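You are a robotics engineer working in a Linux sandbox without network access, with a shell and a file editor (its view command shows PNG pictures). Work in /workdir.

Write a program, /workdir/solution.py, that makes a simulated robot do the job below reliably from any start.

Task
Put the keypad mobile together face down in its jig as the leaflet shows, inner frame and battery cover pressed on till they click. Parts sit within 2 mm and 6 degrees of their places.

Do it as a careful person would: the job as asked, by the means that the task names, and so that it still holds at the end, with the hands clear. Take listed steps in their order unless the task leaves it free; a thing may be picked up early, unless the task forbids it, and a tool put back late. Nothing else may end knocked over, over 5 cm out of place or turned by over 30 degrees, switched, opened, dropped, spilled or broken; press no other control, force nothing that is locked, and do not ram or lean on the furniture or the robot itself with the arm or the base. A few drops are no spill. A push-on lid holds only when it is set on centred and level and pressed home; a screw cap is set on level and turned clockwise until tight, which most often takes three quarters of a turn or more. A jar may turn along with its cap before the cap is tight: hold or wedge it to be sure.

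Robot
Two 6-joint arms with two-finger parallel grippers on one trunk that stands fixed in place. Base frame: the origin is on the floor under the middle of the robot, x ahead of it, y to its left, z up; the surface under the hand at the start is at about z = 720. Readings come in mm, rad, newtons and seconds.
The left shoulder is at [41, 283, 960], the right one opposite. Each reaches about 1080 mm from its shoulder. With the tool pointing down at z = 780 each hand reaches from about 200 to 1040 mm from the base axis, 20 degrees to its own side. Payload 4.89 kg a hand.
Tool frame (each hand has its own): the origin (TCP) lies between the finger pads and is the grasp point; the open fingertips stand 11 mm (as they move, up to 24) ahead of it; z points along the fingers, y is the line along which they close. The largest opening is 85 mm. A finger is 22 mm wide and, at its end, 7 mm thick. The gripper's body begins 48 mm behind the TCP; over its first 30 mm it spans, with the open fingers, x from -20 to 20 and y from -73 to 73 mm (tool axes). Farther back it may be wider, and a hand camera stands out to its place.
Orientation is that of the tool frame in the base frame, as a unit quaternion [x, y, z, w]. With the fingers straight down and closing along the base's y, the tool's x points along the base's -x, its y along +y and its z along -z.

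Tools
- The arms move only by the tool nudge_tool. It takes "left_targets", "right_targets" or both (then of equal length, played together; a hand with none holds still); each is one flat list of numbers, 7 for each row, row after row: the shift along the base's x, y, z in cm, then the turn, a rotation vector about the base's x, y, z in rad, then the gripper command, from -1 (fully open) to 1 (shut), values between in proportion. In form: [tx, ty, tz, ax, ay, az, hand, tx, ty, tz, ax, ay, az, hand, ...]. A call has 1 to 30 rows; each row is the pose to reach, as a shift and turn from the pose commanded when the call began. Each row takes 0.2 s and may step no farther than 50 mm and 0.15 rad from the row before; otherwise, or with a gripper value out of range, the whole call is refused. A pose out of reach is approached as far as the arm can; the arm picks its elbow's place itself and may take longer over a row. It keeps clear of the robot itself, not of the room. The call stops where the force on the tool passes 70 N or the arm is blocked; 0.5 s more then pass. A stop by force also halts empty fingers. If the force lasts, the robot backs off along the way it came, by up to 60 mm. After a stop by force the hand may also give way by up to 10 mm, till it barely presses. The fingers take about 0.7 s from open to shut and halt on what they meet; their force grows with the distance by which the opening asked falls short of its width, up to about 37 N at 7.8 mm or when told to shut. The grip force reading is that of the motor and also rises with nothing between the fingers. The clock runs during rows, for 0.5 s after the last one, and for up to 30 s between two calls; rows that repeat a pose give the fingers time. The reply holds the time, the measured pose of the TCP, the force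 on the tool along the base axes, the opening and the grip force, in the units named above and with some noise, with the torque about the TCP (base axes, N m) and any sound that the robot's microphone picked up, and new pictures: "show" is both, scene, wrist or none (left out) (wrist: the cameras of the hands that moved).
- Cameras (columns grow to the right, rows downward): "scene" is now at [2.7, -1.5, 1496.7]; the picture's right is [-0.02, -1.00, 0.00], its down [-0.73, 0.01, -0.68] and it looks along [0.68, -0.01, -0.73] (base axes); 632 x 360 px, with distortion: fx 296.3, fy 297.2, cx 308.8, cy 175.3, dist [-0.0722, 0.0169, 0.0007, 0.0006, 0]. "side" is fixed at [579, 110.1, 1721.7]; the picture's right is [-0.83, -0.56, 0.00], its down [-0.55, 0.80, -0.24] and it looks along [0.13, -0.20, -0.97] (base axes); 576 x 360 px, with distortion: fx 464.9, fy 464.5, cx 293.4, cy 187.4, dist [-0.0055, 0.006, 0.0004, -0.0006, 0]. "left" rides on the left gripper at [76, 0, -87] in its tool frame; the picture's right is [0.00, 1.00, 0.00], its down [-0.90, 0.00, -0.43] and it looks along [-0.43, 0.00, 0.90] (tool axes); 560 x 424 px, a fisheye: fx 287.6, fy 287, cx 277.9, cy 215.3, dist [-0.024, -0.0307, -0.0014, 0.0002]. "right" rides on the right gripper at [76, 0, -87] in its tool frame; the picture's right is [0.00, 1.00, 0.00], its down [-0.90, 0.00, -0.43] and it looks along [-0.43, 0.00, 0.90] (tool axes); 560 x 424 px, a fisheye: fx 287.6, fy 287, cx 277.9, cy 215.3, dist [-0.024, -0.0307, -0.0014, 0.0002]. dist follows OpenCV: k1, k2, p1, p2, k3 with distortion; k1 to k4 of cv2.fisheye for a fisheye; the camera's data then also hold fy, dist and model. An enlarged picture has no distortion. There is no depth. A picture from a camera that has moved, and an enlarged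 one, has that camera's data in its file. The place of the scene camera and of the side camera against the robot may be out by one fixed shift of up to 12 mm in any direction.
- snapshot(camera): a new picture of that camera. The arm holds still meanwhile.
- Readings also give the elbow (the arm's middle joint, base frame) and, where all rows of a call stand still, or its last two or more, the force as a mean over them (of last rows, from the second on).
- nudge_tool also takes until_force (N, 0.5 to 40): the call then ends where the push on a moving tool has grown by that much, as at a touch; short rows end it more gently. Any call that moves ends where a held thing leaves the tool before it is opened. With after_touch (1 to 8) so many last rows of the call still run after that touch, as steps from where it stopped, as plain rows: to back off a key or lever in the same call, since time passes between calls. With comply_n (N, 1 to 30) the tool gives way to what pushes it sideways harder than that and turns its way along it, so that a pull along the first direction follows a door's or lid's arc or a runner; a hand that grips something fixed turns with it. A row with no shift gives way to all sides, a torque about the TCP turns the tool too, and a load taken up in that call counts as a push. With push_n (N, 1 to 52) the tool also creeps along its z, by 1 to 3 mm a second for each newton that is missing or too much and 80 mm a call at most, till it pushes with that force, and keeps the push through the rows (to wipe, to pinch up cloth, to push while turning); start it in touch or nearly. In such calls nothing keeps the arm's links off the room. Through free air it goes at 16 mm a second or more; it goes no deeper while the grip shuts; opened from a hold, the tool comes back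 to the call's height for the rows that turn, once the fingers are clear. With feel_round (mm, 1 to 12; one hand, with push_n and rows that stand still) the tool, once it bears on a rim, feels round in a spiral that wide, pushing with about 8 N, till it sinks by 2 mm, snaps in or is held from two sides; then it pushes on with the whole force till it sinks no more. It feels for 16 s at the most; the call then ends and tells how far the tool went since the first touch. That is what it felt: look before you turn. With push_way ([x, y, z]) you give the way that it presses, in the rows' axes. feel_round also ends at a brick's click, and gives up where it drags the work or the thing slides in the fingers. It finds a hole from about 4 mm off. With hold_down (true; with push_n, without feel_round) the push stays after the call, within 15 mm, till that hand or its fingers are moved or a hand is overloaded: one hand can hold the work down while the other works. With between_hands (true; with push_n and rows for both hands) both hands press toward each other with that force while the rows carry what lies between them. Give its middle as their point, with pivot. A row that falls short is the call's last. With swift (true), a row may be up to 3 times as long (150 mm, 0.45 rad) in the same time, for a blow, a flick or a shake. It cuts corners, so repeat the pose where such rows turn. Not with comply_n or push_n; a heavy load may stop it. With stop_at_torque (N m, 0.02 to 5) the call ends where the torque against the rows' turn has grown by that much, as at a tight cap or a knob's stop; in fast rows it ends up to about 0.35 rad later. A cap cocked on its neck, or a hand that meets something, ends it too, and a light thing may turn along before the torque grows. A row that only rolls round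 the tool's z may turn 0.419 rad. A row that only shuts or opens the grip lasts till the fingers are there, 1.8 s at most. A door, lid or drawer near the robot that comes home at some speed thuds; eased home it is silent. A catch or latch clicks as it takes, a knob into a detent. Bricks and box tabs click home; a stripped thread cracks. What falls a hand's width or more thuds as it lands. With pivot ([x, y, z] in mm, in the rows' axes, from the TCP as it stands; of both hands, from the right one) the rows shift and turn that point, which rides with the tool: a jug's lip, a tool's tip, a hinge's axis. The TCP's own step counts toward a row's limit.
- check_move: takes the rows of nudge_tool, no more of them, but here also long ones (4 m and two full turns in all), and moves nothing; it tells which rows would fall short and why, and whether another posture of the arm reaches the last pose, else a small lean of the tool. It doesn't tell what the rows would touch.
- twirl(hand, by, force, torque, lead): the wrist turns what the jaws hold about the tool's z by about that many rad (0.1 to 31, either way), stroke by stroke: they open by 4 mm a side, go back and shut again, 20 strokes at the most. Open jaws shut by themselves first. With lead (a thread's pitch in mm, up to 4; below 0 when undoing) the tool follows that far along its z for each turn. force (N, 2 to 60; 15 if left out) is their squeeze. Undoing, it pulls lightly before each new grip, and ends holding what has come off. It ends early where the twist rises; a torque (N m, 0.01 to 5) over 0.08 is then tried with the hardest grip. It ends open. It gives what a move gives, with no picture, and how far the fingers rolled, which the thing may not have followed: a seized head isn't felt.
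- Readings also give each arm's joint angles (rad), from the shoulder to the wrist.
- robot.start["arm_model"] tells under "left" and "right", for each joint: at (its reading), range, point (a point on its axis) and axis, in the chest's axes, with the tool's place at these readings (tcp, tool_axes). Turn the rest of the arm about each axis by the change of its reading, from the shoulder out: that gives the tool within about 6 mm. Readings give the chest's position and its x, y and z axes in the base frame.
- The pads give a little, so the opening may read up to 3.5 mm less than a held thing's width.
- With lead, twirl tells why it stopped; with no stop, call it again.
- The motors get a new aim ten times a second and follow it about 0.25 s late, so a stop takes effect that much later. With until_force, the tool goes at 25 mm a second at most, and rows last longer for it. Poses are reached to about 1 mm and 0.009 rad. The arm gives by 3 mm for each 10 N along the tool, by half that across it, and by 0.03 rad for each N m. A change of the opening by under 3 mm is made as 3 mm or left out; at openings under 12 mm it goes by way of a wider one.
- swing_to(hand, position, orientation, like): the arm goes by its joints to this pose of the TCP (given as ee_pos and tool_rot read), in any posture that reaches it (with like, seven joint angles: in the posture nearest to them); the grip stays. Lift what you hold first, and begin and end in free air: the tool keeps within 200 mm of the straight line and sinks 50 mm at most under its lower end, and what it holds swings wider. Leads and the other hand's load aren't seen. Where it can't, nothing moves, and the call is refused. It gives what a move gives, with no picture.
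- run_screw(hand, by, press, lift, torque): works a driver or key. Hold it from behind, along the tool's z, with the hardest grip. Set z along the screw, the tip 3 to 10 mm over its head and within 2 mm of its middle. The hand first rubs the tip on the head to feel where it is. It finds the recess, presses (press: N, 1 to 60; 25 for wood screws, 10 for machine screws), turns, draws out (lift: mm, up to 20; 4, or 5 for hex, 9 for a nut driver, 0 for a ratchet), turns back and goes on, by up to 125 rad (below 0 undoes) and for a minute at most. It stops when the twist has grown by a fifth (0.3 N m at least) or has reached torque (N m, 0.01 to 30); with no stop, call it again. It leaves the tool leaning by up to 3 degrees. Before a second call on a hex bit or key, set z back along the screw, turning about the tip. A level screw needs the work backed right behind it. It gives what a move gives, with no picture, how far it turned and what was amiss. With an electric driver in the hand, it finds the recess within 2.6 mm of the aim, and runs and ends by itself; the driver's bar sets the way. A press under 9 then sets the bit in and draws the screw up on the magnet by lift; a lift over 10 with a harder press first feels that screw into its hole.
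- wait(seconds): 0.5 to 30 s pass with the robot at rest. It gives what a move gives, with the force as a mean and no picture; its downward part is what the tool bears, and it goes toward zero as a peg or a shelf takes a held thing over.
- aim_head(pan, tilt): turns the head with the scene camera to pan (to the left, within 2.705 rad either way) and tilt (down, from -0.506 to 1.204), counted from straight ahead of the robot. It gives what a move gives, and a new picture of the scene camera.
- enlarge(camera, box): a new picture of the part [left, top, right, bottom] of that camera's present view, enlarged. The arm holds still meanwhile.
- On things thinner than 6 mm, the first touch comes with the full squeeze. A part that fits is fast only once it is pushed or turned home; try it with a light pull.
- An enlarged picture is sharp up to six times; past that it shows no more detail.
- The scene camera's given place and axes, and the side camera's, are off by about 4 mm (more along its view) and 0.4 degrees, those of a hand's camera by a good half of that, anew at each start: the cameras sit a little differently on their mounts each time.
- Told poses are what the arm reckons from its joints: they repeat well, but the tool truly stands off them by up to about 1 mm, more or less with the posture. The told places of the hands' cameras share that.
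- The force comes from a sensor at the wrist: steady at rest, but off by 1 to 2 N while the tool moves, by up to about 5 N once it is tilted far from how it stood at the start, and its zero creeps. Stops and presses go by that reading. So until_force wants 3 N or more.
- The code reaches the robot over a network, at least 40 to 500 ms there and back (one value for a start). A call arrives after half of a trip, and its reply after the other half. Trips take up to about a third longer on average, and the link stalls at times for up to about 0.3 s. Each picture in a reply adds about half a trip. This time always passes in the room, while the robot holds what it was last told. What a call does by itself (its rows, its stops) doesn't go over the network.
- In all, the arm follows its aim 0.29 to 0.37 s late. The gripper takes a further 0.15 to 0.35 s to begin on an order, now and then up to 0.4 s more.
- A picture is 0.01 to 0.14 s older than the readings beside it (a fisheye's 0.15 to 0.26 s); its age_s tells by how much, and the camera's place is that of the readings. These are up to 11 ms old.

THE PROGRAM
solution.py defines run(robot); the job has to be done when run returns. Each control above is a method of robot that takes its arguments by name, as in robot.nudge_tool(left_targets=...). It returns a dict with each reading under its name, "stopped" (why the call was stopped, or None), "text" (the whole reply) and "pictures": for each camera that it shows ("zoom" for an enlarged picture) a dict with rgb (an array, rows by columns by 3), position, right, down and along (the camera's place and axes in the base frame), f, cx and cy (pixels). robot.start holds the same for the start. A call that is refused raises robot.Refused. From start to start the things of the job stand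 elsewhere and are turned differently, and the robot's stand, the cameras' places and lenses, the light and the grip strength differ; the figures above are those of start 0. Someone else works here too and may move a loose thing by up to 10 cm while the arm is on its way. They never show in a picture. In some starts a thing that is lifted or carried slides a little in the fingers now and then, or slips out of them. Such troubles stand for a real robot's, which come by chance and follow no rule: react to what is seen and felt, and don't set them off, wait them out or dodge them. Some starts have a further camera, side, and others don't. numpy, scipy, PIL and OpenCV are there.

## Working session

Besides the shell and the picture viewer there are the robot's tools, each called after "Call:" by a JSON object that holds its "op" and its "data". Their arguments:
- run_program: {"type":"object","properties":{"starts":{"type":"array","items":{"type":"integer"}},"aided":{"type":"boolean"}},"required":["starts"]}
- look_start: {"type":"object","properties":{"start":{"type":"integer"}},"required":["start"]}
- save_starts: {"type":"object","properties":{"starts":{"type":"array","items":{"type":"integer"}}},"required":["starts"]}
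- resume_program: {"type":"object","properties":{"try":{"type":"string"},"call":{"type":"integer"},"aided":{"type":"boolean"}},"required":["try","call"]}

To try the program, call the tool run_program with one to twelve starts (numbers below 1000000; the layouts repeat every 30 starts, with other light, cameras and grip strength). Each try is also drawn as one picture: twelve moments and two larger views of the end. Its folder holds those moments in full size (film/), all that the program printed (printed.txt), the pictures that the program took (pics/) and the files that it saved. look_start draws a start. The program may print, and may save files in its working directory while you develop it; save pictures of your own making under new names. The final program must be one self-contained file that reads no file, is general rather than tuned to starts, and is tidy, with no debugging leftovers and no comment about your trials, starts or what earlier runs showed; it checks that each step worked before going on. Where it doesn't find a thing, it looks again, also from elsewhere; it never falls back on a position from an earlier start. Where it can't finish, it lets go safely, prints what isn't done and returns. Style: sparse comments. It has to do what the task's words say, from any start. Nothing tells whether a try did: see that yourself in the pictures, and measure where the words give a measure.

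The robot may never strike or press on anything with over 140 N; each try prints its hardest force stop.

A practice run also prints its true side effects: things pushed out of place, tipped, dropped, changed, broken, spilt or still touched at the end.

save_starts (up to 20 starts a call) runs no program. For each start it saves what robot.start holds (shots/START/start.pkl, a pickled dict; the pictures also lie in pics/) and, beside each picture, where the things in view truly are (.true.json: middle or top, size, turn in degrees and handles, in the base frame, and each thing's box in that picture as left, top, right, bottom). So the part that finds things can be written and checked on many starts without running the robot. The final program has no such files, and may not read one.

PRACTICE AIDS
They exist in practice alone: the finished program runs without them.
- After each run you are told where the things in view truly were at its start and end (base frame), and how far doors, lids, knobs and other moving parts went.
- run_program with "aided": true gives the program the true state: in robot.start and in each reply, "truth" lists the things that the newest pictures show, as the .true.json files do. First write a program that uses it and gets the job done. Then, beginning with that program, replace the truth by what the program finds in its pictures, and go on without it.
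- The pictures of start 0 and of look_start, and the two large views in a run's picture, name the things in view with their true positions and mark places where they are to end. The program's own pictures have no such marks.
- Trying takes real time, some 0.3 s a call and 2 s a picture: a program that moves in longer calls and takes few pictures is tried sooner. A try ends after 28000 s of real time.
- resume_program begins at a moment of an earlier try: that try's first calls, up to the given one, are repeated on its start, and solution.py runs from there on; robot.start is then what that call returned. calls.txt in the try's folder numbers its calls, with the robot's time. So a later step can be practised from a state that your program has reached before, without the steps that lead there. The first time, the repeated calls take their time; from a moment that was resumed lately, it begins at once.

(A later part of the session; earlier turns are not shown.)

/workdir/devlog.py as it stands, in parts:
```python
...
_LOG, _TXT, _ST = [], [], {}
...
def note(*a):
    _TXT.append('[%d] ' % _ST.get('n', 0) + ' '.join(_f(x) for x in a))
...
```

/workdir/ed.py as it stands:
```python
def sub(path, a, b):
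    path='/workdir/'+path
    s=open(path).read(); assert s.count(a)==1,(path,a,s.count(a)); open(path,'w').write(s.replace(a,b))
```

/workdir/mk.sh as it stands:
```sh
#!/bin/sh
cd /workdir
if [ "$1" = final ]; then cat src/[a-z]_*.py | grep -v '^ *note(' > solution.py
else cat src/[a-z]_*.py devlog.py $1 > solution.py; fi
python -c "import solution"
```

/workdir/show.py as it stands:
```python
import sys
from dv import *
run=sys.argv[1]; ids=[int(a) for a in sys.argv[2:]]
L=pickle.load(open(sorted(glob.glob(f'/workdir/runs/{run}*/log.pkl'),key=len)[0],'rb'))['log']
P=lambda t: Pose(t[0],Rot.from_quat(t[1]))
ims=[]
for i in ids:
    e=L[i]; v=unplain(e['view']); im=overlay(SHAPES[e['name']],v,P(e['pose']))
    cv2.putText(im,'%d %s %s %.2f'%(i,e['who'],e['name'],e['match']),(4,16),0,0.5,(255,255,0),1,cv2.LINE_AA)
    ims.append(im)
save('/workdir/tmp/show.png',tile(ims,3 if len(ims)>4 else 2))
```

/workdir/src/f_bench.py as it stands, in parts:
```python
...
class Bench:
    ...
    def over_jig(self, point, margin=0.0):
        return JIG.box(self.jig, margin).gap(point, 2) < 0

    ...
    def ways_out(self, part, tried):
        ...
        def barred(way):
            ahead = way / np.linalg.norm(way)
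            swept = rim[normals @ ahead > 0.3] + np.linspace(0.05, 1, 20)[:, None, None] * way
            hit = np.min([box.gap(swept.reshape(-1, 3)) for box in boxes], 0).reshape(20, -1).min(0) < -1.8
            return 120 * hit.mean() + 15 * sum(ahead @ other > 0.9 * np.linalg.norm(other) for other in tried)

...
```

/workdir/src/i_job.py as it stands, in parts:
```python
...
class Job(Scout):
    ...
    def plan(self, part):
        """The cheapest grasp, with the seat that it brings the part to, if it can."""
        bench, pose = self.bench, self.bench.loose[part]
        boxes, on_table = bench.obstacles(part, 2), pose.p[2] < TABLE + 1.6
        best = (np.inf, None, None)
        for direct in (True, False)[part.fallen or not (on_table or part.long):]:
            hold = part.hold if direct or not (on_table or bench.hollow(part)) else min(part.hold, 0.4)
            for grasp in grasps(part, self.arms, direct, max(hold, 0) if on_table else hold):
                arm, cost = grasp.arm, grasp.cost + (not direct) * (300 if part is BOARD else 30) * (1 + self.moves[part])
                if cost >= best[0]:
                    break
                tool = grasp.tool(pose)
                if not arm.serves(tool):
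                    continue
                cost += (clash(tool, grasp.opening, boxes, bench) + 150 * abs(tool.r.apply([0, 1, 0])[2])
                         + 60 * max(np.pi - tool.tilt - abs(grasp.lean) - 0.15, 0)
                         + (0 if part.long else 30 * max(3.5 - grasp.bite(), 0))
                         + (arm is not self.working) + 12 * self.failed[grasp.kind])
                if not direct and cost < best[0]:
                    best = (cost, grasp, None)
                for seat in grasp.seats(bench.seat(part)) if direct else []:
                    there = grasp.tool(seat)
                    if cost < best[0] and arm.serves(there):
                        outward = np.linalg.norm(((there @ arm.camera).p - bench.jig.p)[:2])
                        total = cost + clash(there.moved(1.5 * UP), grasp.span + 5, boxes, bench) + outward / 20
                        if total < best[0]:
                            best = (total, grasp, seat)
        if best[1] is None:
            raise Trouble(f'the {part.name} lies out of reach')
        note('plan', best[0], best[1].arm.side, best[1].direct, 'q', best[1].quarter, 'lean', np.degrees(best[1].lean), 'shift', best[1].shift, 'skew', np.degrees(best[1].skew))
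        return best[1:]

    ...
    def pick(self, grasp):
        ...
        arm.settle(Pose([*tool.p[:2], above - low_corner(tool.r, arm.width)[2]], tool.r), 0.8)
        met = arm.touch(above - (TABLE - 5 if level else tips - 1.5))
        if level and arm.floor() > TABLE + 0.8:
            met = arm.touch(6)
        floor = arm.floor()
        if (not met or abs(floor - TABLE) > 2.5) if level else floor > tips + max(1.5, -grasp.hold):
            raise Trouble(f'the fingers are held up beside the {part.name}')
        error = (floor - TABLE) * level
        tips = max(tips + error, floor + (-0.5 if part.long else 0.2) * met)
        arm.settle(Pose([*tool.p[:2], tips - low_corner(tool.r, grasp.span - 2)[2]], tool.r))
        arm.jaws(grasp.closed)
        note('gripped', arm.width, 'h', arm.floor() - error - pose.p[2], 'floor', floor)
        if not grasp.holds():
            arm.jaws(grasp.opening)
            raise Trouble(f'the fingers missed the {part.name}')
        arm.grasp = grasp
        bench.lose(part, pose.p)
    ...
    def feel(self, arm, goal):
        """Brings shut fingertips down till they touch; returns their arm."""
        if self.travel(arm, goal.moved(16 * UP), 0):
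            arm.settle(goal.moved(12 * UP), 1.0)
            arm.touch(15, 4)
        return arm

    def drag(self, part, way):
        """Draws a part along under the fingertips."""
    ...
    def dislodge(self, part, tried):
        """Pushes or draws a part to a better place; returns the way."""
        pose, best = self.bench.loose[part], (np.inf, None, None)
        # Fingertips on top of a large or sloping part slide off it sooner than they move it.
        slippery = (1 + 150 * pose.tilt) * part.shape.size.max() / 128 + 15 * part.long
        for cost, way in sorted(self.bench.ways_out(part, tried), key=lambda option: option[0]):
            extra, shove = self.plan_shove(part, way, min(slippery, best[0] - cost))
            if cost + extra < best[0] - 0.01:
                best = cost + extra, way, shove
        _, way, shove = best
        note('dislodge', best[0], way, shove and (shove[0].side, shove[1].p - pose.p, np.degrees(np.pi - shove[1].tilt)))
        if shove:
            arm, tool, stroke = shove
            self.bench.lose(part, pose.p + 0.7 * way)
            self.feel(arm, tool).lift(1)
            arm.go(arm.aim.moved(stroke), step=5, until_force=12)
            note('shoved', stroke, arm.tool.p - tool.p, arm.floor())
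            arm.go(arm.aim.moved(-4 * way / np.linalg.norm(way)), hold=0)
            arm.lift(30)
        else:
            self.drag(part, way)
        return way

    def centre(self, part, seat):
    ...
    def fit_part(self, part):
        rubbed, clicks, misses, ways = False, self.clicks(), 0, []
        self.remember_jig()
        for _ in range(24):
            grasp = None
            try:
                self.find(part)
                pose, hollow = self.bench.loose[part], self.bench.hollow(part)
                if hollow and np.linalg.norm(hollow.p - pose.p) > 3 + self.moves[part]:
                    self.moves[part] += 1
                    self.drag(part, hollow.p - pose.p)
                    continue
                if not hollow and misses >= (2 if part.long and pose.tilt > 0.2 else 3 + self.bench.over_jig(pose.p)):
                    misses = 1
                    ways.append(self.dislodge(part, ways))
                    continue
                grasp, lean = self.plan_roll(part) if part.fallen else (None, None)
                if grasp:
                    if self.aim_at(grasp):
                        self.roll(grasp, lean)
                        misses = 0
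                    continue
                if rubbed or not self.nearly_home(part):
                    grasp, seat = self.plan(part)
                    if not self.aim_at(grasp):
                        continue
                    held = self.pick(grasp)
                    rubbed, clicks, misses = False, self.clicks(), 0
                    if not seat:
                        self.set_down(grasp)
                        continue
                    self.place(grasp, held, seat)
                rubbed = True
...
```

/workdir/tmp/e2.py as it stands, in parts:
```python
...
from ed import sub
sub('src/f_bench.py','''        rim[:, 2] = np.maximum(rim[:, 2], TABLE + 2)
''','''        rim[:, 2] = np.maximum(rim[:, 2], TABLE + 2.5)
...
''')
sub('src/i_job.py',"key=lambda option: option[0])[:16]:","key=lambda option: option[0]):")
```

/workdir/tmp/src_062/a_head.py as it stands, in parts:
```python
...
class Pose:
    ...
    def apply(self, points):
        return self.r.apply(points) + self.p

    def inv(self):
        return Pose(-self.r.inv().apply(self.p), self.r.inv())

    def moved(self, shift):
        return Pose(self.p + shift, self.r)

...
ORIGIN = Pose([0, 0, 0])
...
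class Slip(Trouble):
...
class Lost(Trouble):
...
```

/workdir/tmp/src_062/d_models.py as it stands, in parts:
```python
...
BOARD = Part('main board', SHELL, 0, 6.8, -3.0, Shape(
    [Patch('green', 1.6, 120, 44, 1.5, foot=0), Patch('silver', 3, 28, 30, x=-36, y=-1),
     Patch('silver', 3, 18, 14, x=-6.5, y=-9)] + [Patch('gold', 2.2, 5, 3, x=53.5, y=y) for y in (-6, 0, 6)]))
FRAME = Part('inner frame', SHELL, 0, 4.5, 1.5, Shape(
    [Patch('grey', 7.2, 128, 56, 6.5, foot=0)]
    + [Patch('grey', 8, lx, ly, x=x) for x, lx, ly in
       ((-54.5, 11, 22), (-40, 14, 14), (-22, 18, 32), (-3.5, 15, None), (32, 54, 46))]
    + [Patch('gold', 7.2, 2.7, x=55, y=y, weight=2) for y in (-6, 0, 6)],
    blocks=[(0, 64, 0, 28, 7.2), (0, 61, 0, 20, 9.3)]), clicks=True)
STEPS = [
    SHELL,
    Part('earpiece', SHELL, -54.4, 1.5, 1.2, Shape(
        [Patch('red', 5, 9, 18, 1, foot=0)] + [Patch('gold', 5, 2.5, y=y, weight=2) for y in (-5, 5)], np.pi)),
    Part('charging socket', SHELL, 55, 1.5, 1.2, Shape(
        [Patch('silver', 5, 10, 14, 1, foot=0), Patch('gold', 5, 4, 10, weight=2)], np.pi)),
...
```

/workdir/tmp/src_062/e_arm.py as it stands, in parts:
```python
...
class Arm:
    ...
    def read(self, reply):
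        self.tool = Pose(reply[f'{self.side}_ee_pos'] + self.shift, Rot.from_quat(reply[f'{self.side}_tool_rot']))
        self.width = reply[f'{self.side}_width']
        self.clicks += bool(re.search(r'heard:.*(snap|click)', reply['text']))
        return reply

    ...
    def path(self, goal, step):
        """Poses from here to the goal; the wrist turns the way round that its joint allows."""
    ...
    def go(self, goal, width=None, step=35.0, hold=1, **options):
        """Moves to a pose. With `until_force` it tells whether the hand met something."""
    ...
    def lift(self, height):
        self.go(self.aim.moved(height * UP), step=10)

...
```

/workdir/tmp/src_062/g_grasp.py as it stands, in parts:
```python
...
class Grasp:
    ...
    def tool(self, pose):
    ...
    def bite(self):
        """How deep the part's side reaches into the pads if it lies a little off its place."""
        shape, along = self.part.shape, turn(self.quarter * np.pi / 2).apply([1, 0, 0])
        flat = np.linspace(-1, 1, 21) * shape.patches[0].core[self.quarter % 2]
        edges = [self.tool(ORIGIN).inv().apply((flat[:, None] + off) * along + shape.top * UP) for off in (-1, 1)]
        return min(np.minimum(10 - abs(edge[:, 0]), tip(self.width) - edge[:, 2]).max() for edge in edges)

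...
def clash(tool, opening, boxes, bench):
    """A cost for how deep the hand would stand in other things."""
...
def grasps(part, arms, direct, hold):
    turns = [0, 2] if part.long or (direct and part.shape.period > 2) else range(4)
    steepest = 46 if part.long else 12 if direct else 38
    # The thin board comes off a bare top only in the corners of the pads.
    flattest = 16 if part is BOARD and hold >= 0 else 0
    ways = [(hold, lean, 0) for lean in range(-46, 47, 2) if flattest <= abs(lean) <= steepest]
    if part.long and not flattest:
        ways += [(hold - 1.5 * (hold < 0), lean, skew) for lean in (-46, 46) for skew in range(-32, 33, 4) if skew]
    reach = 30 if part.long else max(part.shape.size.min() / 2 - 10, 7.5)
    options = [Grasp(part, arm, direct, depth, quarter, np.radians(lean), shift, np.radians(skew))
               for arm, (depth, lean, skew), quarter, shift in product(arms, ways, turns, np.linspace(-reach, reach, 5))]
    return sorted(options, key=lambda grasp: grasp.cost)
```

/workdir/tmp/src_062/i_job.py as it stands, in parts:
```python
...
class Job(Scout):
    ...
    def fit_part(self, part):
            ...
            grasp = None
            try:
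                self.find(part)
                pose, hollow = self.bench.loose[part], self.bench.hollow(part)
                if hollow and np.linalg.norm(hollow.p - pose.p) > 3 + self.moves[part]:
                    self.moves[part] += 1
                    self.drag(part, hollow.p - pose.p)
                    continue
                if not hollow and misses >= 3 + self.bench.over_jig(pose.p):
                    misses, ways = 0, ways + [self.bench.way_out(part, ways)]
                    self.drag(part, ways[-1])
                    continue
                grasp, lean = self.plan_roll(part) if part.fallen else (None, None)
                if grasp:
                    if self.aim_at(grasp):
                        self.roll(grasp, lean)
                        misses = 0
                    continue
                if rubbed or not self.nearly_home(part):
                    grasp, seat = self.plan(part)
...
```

```bash
cd /workdir; for s in 70 71 72 73 74 75 76 77 78 79 90 91; do echo "## $s"; for p in "front shell" "inner frame" "battery cover"; do python seq.py 063_start$s "$p" | tail -n +3 | sed "s/^/${p:0:2} /" | cut -c1-200; done; done
```

```text
## 70
fr 86 F0(-16,74,13) y-100 t12 p31lD/l-2/s0 g52/h0.20  the front shell is not seen between the fingers f@100 
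fr 116 F0(-13,75,14) y-100 t13 SHOVE(-88,-0)->(-87,1) z1.1 f@125 
fr 141 F0(-43,66,12) y-37 t10 p20rD/l2/s0 g56/h-0.30 SLIP f@158 
fr 173 F0(-47,38,13) y-63 t20 p66rD/l-10/s0 g56/h1.40
in 332 F0(-49,-3,17) y-36 t14 p20lD/l-2/s0 g56/h-0.14
## 71
fr 82 F0(-61,-85,5) y-54 t10 p37rD/l2/s0 g48/h2.13 MISS p38lD/l2/s0 g56/h0.85
## 72
fr 86 F0(-25,-93,10) y-4 t22 p110lD/l16/s0 HU SHOVE(28,-0)->(27,0) z0.7 f@104 
fr 119 F0(-1,-96,7) y-0 t10 p58r/l-4/s0 HU p60lD/l-20/s0 HU SHOVE(-48,0)->(-48,1) z0.6 f@145 
fr 159 F0(-37,-98,4) y-0 t12 p63lD/l8/s0 HU SHOVE(0,-148)->(-0,-147) z1.0 f@179 
fr 190 F0(-29,-230,3) y14 t3 p24rD/l12/s0 g56/h1.50
in 376 F0(-163,146,0) y91 t0 p7lD/l-4/s0
## 73
fr 84 F0(-66,3,11) y-119 t9 p6lD/l-2/s0 g48/h1.10 MISS p13rD/l12/s0 p12rD/l12/s0 g56/h0.02
in 264 F0(-47,-51,14) y-126 t13 p39lD/l-4/s0 g56/h4.82
ba 317 F0(-42,64,12) y-136 t25 p88lD/l-6/s0 HU SHOVE(-0,108)->(0,32) z1.4 f@333 
ba 347 F0(-35,72,13) y-161 t27 p110rD/l-18/s0 HU SHOVE(-0,128)->(-0,128) z1.4 f@367 
ba 381 F0(12,126,10) y128 t22 p119l/l-18/s0
## 74
fr 85 F0(-74,-25,12) y-26 t10 p5lD/l2/s0 g56/h-0.77
## 75
fr 85 F0(-49,-49,12) y-24 t10 p22rD/l0/s0 g56/h-0.69
in 376 F0(-41,-87,10) y-59 t25 p130lD/l4/s0
## 76
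fr 87 F0(-24,4,21) y-91 t0 p4lD/l0/s0 g48/h-0.20 MISS p5rD/l0/s0 NW f@101 
fr 117 F0(-62,4,6) y-90 t10 SHOVE(-0,68)->(-0,68) z0.9 f@126 
fr 142 F0(-64,68,5) y-87 t8 p31rD/l0/s0 g56/h1.31
in 342 F0(-51,-83,10) y163 t22 p72lD/l4/s0 HU SHOVE(-0,-68)->(0,-62) z1.5 f@358 
in 372 F0(-33,-131,3) y-156 t3 p6rD/l0/s0 g56/h1.05
## 77
fr 85 F0(-47,-77,15) y-77 t19 p58lD/l10/s0 g56/h2.54
in 257 F0(-50,-54,15) y-127 t15 p38lD/l-4/s0 g56/h1.97
ba 314 F0(-39,89,10) y-128 t21 p69lD/l14/s0 HU SHOVE(0,68)->(0,68) z1.1 f@330 
ba 344 F0(-20,137,0) y-155 t0 p16rD/l14/s0 g56/h1.57
## 78
fr 85 F0(-29,-68,21) y-92 t0 p5lD/l0/s0 g56/h0.99
in 266 F0(-42,-8,14) y-83 t36 p232lD/l10/s0 HU SHOVE(-0,-168)->(-0,-168) z1.0 f@283 
in 297 F0(24,-94,15) y-19 t14 p47rD/l4/s0 g56/h0.79
ba 355 F0(-60,63,11) y-83 t22 p71lD/l10/s0 HU SHOVE(0,108)->(-0,108) z0.7 f@371
## 79
fr 87 F0(-59,-14,8) y-93 t16 p52rD/l6/s0 g48/h0.66 MISS SHOVE(9,168)->(1,4) z1.4 f@111 
fr 125 F0(-56,-13,7) y-98 t10 p32lD/l2/s0 HU p31lD/l-2/s0 HU SHOVE(-0,-108)->(-0,-108) z0.5 f@148 
fr 174 F0(-66,-114,5) y-94 t8 p37rD/l0/s0 g56/h1.19
## 90
fr 86 F0(-53,-103,3) y-32 t7 p25rD/l0/s0 g56/h1.21
in 219 F0(-142,122,0) y11 t0 p4lD/l0/s0 g56/h2.16 DROP f@235 
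in 251 F0(-58,62,11) y155 t9 p18lD/l0/s0 g56/h-0.31
ba 304 F0(-28,88,12) y-113 t26 p98lD/l8/s0 HU SHOVE(0,128)->(1,128) z1.0 f@319 
ba 333 F0(22,93,12) y-161 t17 p56rD/l8/s0 g56/h4.14
## 91
fr 82 F0(-49,-79,16) y-123 t15 p40rD/l-4/s0 g48/h-0.11 MISS SHOVE(-0,-108)->(-0,-109) z12.6 f@106 
fr 121 F0(-72,-65,6) y-106 t7 p26lD/l0/s0 g48/h1.43 MISS p26lD/l0/s0 p26lD/l0/s0 g56/h0.07
in 296 F0(-44,-5,15) y-90 t2 p8rD/l0/s0 NW f@300 
in 316 F0(-44,-5,16) y-90 t3 p18rD/l2/s0 NW f@320 
in 336 F0(-46,-5,12) y-90 t27 SHOVE(-1,-168)->(-0,-8) z9.2 f@345 
in 361 F0(-35,-8,13) y-82 t32 p137lD/l-4/s0 HU SHOVE(-1,-168)->(0,-6) z9.1 f@378
```

```bash
cd /workdir; grep "spot#.*\(aim_at\|search\)" runs/063_start79/notes.txt | grep "main board" | cut -c1-110 | head -30;  grep "spot#.*\(aim_at\|search\)" runs/063_start73/notes.txt | grep "cover\|frame" | cut -c1-110 | head -30; grep "dislodge" runs/063_start7[139]/notes.txt runs/063_start91/notes.txt | sed 's/np.float64//; s/array//' | cut -c1-160
```

```text
[215]   spot#54 aim_at main board [925.67  56.07 728.23] y-89.6 t0.0 d [-0.33  0.07  0.23] m 0.85
[246]   spot#60 aim_at main board [903.3   46.13 728.25] y-90.5 t0.4 d [-0.15 -0.09  0.01] m 0.88
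[257]   spot#61 aim_at main board [903.44  46.17 728.2 ] y-90.2 t0.4 d [ 0.15  0.04 -0.04] m 0.90
[289]   spot#66 aim_at main board [904.8   47.32 725.8 ] y-90.3 t14.2 d [-0.38 -0.07  0.09] m 0.84
[323]   spot#71 aim_at main board [908.79 -32.33 725.17] y-91.1 t11.4 d [-0.08 -0.02  0.08] m 0.91
[335]   spot#72 aim_at main board [908.64 -32.1  725.21] y-91.1 t11.4 d [-0.17  0.23  0.13] m 0.86
[370]   spot#85 search main board [907.84 -13.67 720.95] y-90.8 t0.6 d [-1.1   4.43  0.95] m 0.64
[370]   spot#86 search main board [906.19 -14.41 726.91] y-90.9 t0.6 d [-2.76  3.7  -1.09] m 0.70
[370]   spot#87 search main board [872.41  23.53 728.75] y177.8 t5.9 d [32.45  3.59  0.95] m 0.24
[370]   spot#88 search main board [864.98  18.35 742.17] y-179.0 t2.4 d [25.02 -1.59 -2.63] m 0.24
[382]   spot#93 aim_at main board [907.76 -14.56 725.13] y-91.2 t11.3 d [ 0.08 -0.34  0.05] m 0.92
[239]   spot#59 aim_at inner frame [ 700.93 -180.81  720.35] y139.5 t0.0 d [0.93 1.19 0.35] m 0.94
[269]   spot#73 aim_at inner frame [842.32 -31.39 734.08] y-125.3 t13.4 d [-0.37  0.2  -0.24] m 0.68
[292]   spot#75 aim_at battery cover [771.44 189.95 720.22] y150.3 t0.0 d [-0.56 -0.05  0.22] m 0.98
[322]   spot#81 aim_at battery cover [848.2   82.98 732.08] y-135.6 t25.0 d [ 0.14 -0.05  0.13] m 0.80
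[353]   spot#86 aim_at battery cover [855.47  91.54 732.79] y-161.4 t26.7 d [0.08 0.02 0.15] m 0.97
runs/063_start71/notes.txt:[175] dislodge 45.35 [  0.58 160.     0.  ] ('right', ([ -0.28, -76.32,  19.73]), (0.0))
runs/063_start71/notes.txt:[217] dislodge 56.51 [  0.51 140.     0.  ] None
runs/063_start71/notes.txt:[279] dislodge 35.01 [27.82 28.74  0.  ] None
runs/063_start71/notes.txt:[337] dislodge 4.49 [-13.88  14.4    0.  ] ('left', ([ 43.41, -39.56,  26.68]), (15.999999999999947))
runs/063_start73/notes.txt:[175] dislodge 43.59 [ -0.01 120.     0.  ] ('left', ([  0.99, -77.  ,  22.31]), (21.999999999999954))
runs/063_start73/notes.txt:[324] dislodge 9.33 [ -0.01 100.     0.  ] ('left', ([-12.62, -71.08,  12.57]), (0.0))
runs/063_start73/notes.txt:[356] dislodge 28.00 [ -0.01 120.     0.  ] ('left', ([-20.44, -49.72,  11.93]), (0.0))
runs/063_start79/notes.txt:[101] dislodge 12.52 [  8.25 159.79   0.  ] ('right', ([ -4.12, -79.89,  16.3 ]), (0.0))
runs/063_start79/notes.txt:[139] dislodge 19.64 [  -0.3 -100.     0. ] ('left', ([ 0.25, 82.29, 18.05]), (0.0))
runs/063_start79/notes.txt:[261] dislodge 16.88 [22.56  9.83 -0.  ] None
runs/063_start79/notes.txt:[292] dislodge 41.78 [  -0.3 -100.     0. ] ('left', ([-4.01, 69.5 , 20.52]), (9.999999999999938))
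runs/063_start79/notes.txt:[342] dislodge 40.90 [ 0.39 20.    0.  ] ('right', ([ -1.48, -76.03,  19.55]), (0.0))
runs/063_start91/notes.txt:[96] dislodge 7.66 [  -0.4 -100.     0. ] ('right', ([-5.04, 77.21,  8.56]), (0.0))
runs/063_start91/notes.txt:[214] dislodge 9.50 [ -0.82 160.     0.  ] ('right', ([  0.39, -76.01,  20.03]), (0.0))
runs/063_start91/notes.txt:[336] dislodge 26.76 [  -0.63 -160.      0.  ] ('right', ([ 0.32, 80.25, 20.03]), (0.0))
runs/063_start91/notes.txt:[368] dislodge 55.01 [  -0.63 -160.      0.  ] ('left', ([-10.5 ,  81.38,  19.05]), (0.0))
```

```bash
cd /workdir; python show.py 063_start79 60 61 66 71 85 93; cp tmp/show.png tmp/s1.png; python show.py 063_start73 73 81 86 88; cp tmp/show.png tmp/s2.png
```

```text
(no output)
```

View /workdir/tmp/s1.png

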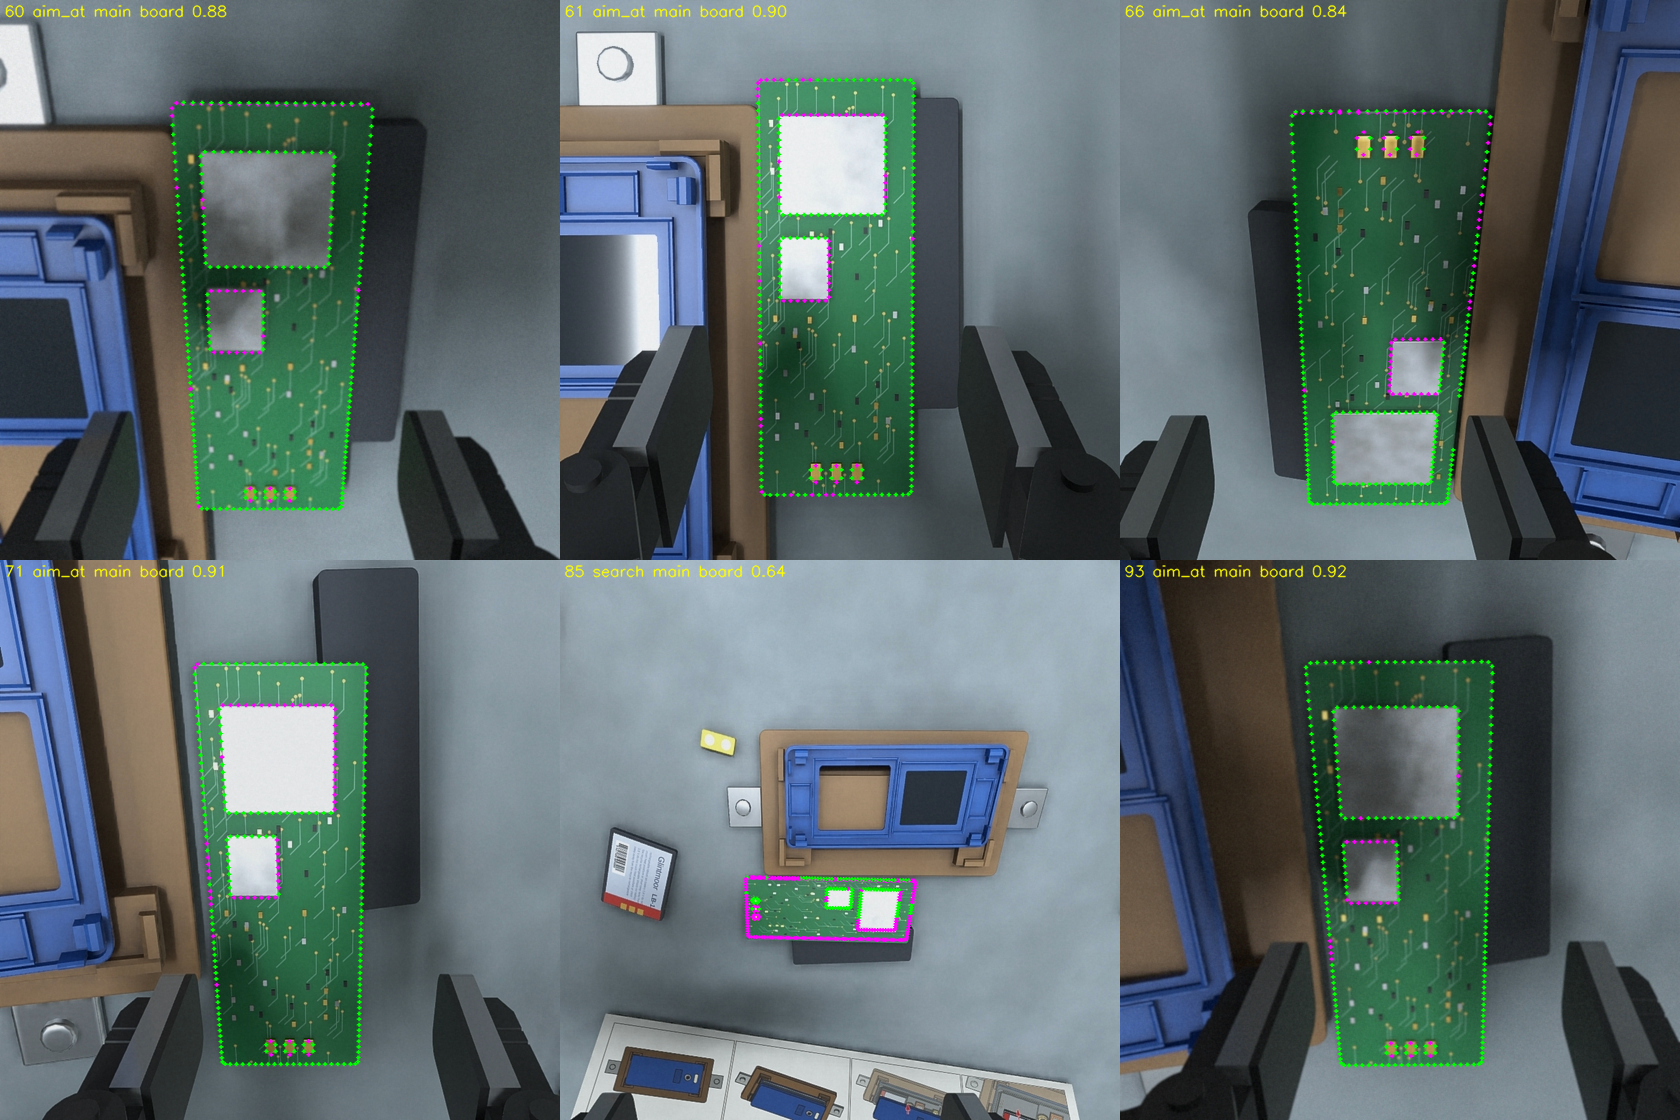

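View /workdir/tmp/s2.png

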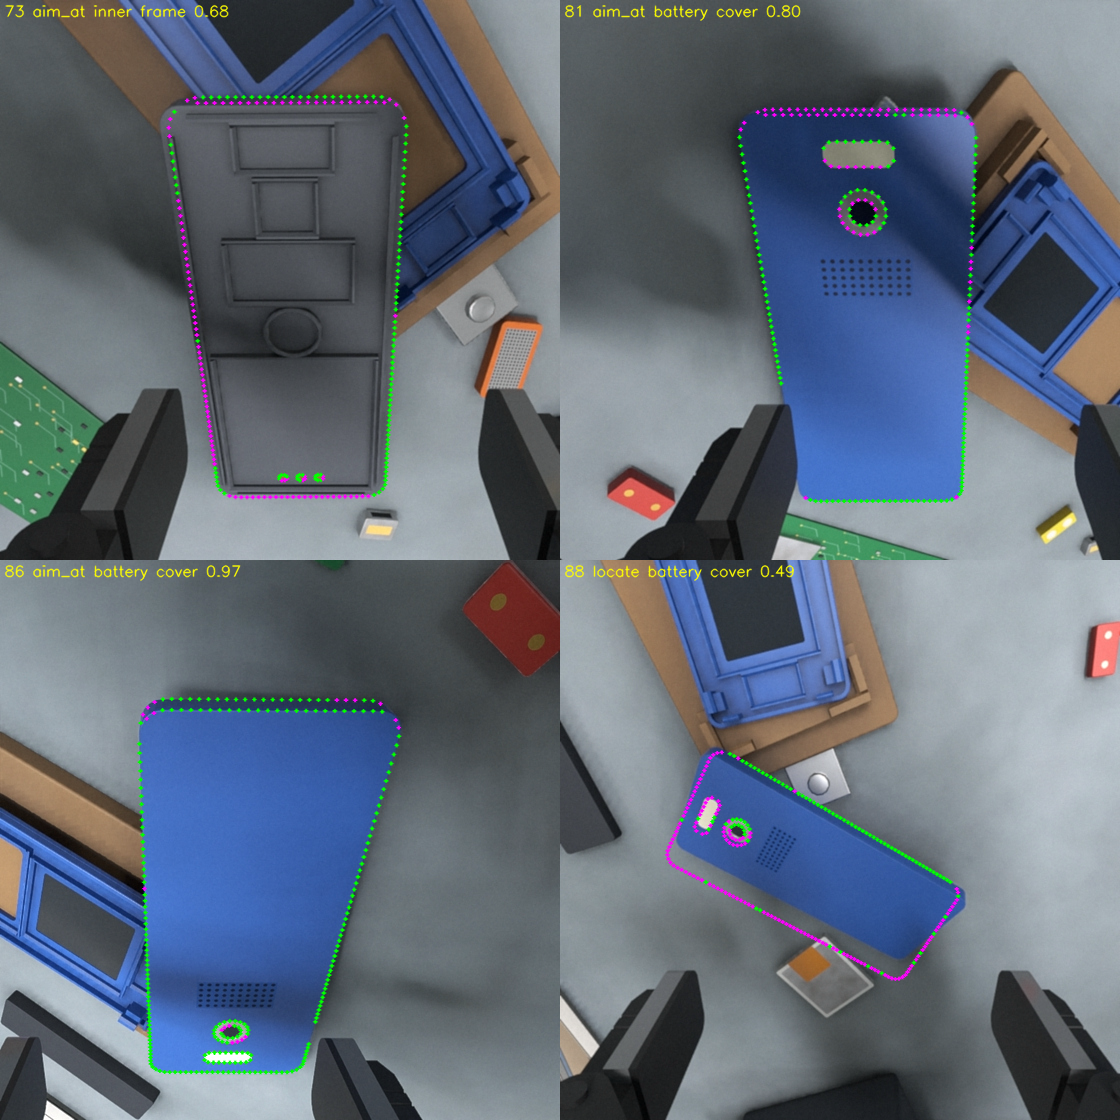

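```bash
cd /workdir; cat > tmp/e3.py <<'E'
import sys; sys.path.insert(0,'/workdir')
from ed import sub
sub('src/g_grasp.py',"flattest = 16 if part is BOARD and hold >= 0 else 0","flattest = 16 if part is BOARD and hold > -1 else 0")
sub('src/i_job.py',"max(hold, 0) if on_table else hold","max(hold, -0.8) if on_table else hold")
sub('src/i_job.py',"floor + (-0.5 if part.long else 0.2) * met","floor + (-0.8 if part.long else 0.2) * met")
sub('src/i_job.py','''            self.feel(arm, tool).lift(1)
            arm.go(arm.aim.moved(stroke), step=5, until_force=12)
''','''            self.feel(arm, tool)
            arm.go(arm.aim.moved(stroke), step=5, until_force=9)
''')
sub('src/i_job.py','''        """Pushes or draws a part to a better place; returns the way."""''','''        """Pushes or draws a part to a better place, and notes that in `tried`."""''')
sub('src/i_job.py','''        _, way, shove = best
''','''        _, way, shove = best
        tried.append((pose.p, way / np.linalg.norm(way)))
''')
sub('src/i_job.py','''            self.drag(part, way)
        return way
''','''            self.drag(part, way)
''')
sub('src/f_bench.py',"15 * sum(ahead @ other > 0.9 * np.linalg.norm(other) for other in tried)","40 * sum(ahead @ other > 0.9 and np.linalg.norm(at - pose.p) < 20 for at, other in tried)")
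sub('src/i_job.py','''        """The cheapest grasp, with the seat that it brings the part to, if it can."""''','''        """The cheapest grasp, the seat that it brings the part to, if it can, and how awkward it is."""''')
sub('src/i_job.py',"        best = (np.inf, None, None)\n        for direct","        best = (np.inf, None, None, 0)\n        for direct")
sub('src/i_job.py','''                cost += (clash(tool, grasp.opening, boxes, bench) + 150 * abs(tool.r.apply([0, 1, 0])[2])
                         + 60 * max(np.pi - tool.tilt - abs(grasp.lean) - 0.15, 0)
                         + (0 if part.long else 30 * max(3.5 - grasp.bite(), 0))
                         + (arm is not self.working) + 12 * self.failed[grasp.kind])
                if not direct and cost < best[0]:
                    best = (cost, grasp, None)
''','''                awkward = (clash(tool, grasp.opening, boxes, bench) + 150 * abs(tool.r.apply([0, 1, 0])[2])
                           + 60 * max(np.pi - tool.tilt - abs(grasp.lean) - 0.15, 0))
                cost += (awkward + (0 if part.long else 30 * max(3.5 - grasp.bite(), 0))
                         + (arm is not self.working) + 12 * self.failed[grasp.kind])
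                if not direct and cost < best[0]:
                    best = (cost, grasp, None, awkward)
''')
sub('src/i_job.py',"best = (total, grasp, seat)","best = (total, grasp, seat, awkward)")
sub('src/i_job.py',"'skew', np.degrees(best[1].skew))","'skew', np.degrees(best[1].skew), 'awkward', best[3])")
sub('src/i_job.py',"rubbed, clicks, misses, ways = False","rubbed, clicks, misses, tried = False")
sub('src/i_job.py','''                if not hollow and misses >= (2 if part.long and pose.tilt > 0.2 else 3 + self.bench.over_jig(pose.p)):
                    misses = 1
                    ways.append(self.dislodge(part, ways))
''','''                if not hollow and misses >= 3 + self.bench.over_jig(pose.p):
                    misses = 1
                    self.dislodge(part, tried)
''')
sub('src/i_job.py','''                    grasp, seat = self.plan(part)
''','''                    grasp, seat, awkward = self.plan(part)
                    if part.long and misses and awkward > 50 + 15 * len(tried):
                        self.dislodge(part, tried)
                        continue
''')
E
python tmp/e3.py; ./mk.sh; sed -n '/def fit_part/,/^def run/p' src/i_job.py
cat > tmp/drop3.py <<'E'
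# practice only: lets the board and one more long part fall by the jig
_rng = np.random.default_rng()
_DROP = {}
_WHICH = [BOARD, FRAME if _rng.random() < 0.4 else STEPS[-1]]
_rows = Arm.rows
def _rows2(self, poses, **options):
    g = self.grasp
    if _ST.get('n', 0) > 900 and not g and not _DROP.get('out'):
        _DROP['out'] = True
        raise Lost('the test is over')
    who = [f.name for f in _tb.extract_stack()]
    if g and 'recover' not in who and 'carry' in who and 'place' in who and not options:
        job = _DROP['job']
        if g.part not in _DROP:
            _DROP[g.part] = _rng.uniform(35, 72) if g.part in _WHICH else -1
        mid = [job.bench.jig.inv().apply((q @ g.tool(ORIGIN).inv()).p) for q in poses]
        near = [k for k, m in enumerate(mid) if abs(m[1]) < _DROP[g.part] and abs(m[0]) < 85]
        if near and np.linalg.norm((poses[-1].p - self.aim.p)[:2]) > 5:
            k = near[0]; _DROP[g.part] = -1
            flat = []
            poses = poses[:k + 1] + [poses[k]] * 2
            opened = float(np.clip(1 - 2 * (g.span + 6) / 85, -1, 1))
            for i, pose in enumerate(poses):
                flat += [*(pose.p - self.aim.p) / 10, *(pose.r * self.aim.r.inv()).as_rotvec(), opened if i >= k else self.command]
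            self.read(self.robot.nudge_tool(**{f'{self.side}_targets': [float(v) for v in flat]}))
            self.aim, self.command = self.tool, opened
            note('FORCED DROP', g.part.name, job.bench.jig.inv().apply(self.tool.p))
            raise Slip(f'the {g.part.name} was dropped (test)')
    return _rows(self, poses, **options)
Arm.rows = _rows2
_fp = Job.fit_part
def _fp2(self, part):
    _DROP['job'] = self
    return _fp(self, part)
Job.fit_part = _fp2
E
sed -i 's/tried.append(np.array.*$/pass/' tmp/w2.py; python tmp/w2.py | sed 's/np.float64//; s/array//' | cut -c1-120 | head -24;  grep -c . runs/051*/calls.txt
```

```text
    def fit_part(self, part):
        rubbed, clicks, misses, tried = False, self.clicks(), 0, []
        self.remember_jig()
        for _ in range(24):
            grasp = None
            try:
                self.find(part)
                pose, hollow = self.bench.loose[part], self.bench.hollow(part)
                if hollow and np.linalg.norm(hollow.p - pose.p) > 3 + self.moves[part]:
                    self.moves[part] += 1
                    self.drag(part, hollow.p - pose.p)
                    continue
                if not hollow and misses >= 3 + self.bench.over_jig(pose.p):
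                    misses = 1
                    self.dislodge(part, tried)
                    continue
                grasp, lean = self.plan_roll(part) if part.fallen else (None, None)
                if grasp:
                    if self.aim_at(grasp):
                        self.roll(grasp, lean)
                        misses = 0
                    continue
                if rubbed or not self.nearly_home(part):
                    grasp, seat, awkward = self.plan(part)
                    if part.long and misses and awkward > 50 + 15 * len(tried):
                        self.dislodge(part, tried)
                        continue
                    if not self.aim_at(grasp):
                        continue
                    held = self.pick(grasp)
                    rubbed, clicks, misses = False, self.clicks(), 0
                    if not seat:
                        self.set_down(grasp)
                        continue
                    self.place(grasp, held, seat)
                rubbed = True
                self.check(part)
                if part.clicks:
                    self.click(part, clicks)
                self.bench.fitted.append(part)
                return
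            except Lost:
                raise
            except Trouble as trouble:
                print(f'Trying again, as {trouble}.')
                note('TROUBLE', trouble)
                misses += 1
                self.failed[grasp and grasp.kind] += 1
                self.recover(trouble)
        raise Trouble(f'the {part.name} could not be fitted')


def run(robot):
062_start70 battery cover at [-48.   3.  16.] yaw -94.6 up [-0.54  0.07  0.84] jig [840.  20.] rest [128.  56.]
     [0] dislodge 11.33 [ -0.31 160.     0.  ] ('left', ([ -6.33, -80.23,   8.95]), (0.0)) 5.7s
     [0] dislodge 14.69 [   0.31 -160.      0.  ] ('left', ([-2.64, 81.32,  8.95]), (0.0)) 6.1s
062_start71 front shell at [-58. -81.   5.] yaw -61.6 up [-0.17 -0.08  0.98] jig [790. -80.] rest [104.  62.]
     [0] dislodge 2.06 [  0. -60.   0.] ('right', ([-0.  , 82.69, 19.37]), (0.0)) 1.3s
     [0] dislodge 4.03 [  57.  -105.6    0. ] ('right', ([-38.02,  70.44,  19.37]), (0.0)) 2.0s
062_start71 main board at [61. 17.  7.] yaw -92.6 up [0.18 0.03 0.98] jig [790. -80.] rest [104.  62.]
     [0] dislodge 36.28 [ -0.01 160.     0.  ] ('right', ([  0.  , -76.51,  17.94]), (0.0)) 2.2s
     [0] dislodge 60.57 [  -6.67 -159.86    0.  ] ('right', ([ 3.17, 76.04, 17.94]), (0.0)) 3.7s
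062_start73 main board at [71. 40.  0.] yaw -96.9 up [0. 0. 1.] jig [890.  19.] rest [106.  37.]
     [0] dislodge 35.95 [ -0.06 120.     0.  ] ('left', ([ -0.86, -77.76,  26.93]), (25.99999999999996)) 0.4s
     [0] dislodge 43.61 [   0.06 -140.      0.  ] ('left', ([-4.82, 77.99, 26.93]), (21.99999999999998)) 0.6s
062_start73 main board at [ 88. 160.   0.] yaw -97.2 up [0. 0. 1.] jig [890.  19.] rest [106.  37.]
     [0] dislodge 13.42 [-99.21  12.53   0.  ] ('left', ([39.61, -5.  , 26.88]), (19.99999999999998)) 0.5s
     [0] dislodge 39.24 [-15.8  -12.26   0.  ] ('left', ([44.11, 34.22, 26.8 ]), (29.999999999999993)) 1.4s
062_start75 main board at [ 55. -30.   5.] yaw -89.8 up [0.25 0.   0.97] jig [840. -30.] rest [ 84. -10.]
     [0] dislodge 21.97 [   0.35 -120.      0.  ] ('right', ([-0.23, 80.73, 21.83]), (13.999999999999943)) 0.6s
     [0] dislodge 45.73 [ -0.62 160.     0.  ] ('right', ([  0.28, -73.14,  22.1 ]), (18.0)) 0.8s
062_start76 main board at [50. 55. 10.] yaw -89.5 up [0.47 0.   0.88] jig [740. 120.] rest [ 82. 114.]
     [0] dislodge 35.92 [  -0.21 -160.      0.  ] ('left', ([ 2.17, 76.14, 14.26]), (0.0)) 3.0s
     [0] dislodge 58.95 [ -1.17 140.     0.  ] ('left', ([  2.5 , -75.99,  14.26]), (0.0)) 5.2s
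062_start76 main board at [ 66. -47.   0.] yaw -92.9 up [0. 0. 1.] jig [740. 120.] rest [ 82. 114.]
     [0] dislodge 16.70 [20.   -0.03  0.  ] None 0.5s
     [0] dislodge 16.95 [14.84 13.41  0.  ] None 0.5s
runs/051_start32/calls.txt:487
runs/051_start33/calls.txt:501
runs/051_start34/calls.txt:550
runs/051_start35/calls.txt:766
runs/051_start37/calls.txt:424
runs/051_start38/calls.txt:389
runs/051_start39/calls.txt:482
runs/051_start40/calls.txt:494
runs/051_start42/calls.txt:575
runs/051_start43/calls.txt:557
runs/051_start44/calls.txt:479
runs/051_start45/calls.txt:566
```

```bash
cd /workdir; ./mk.sh tmp/drop3.py; cp -r src tmp/src_064
```

```text
(no output)
```

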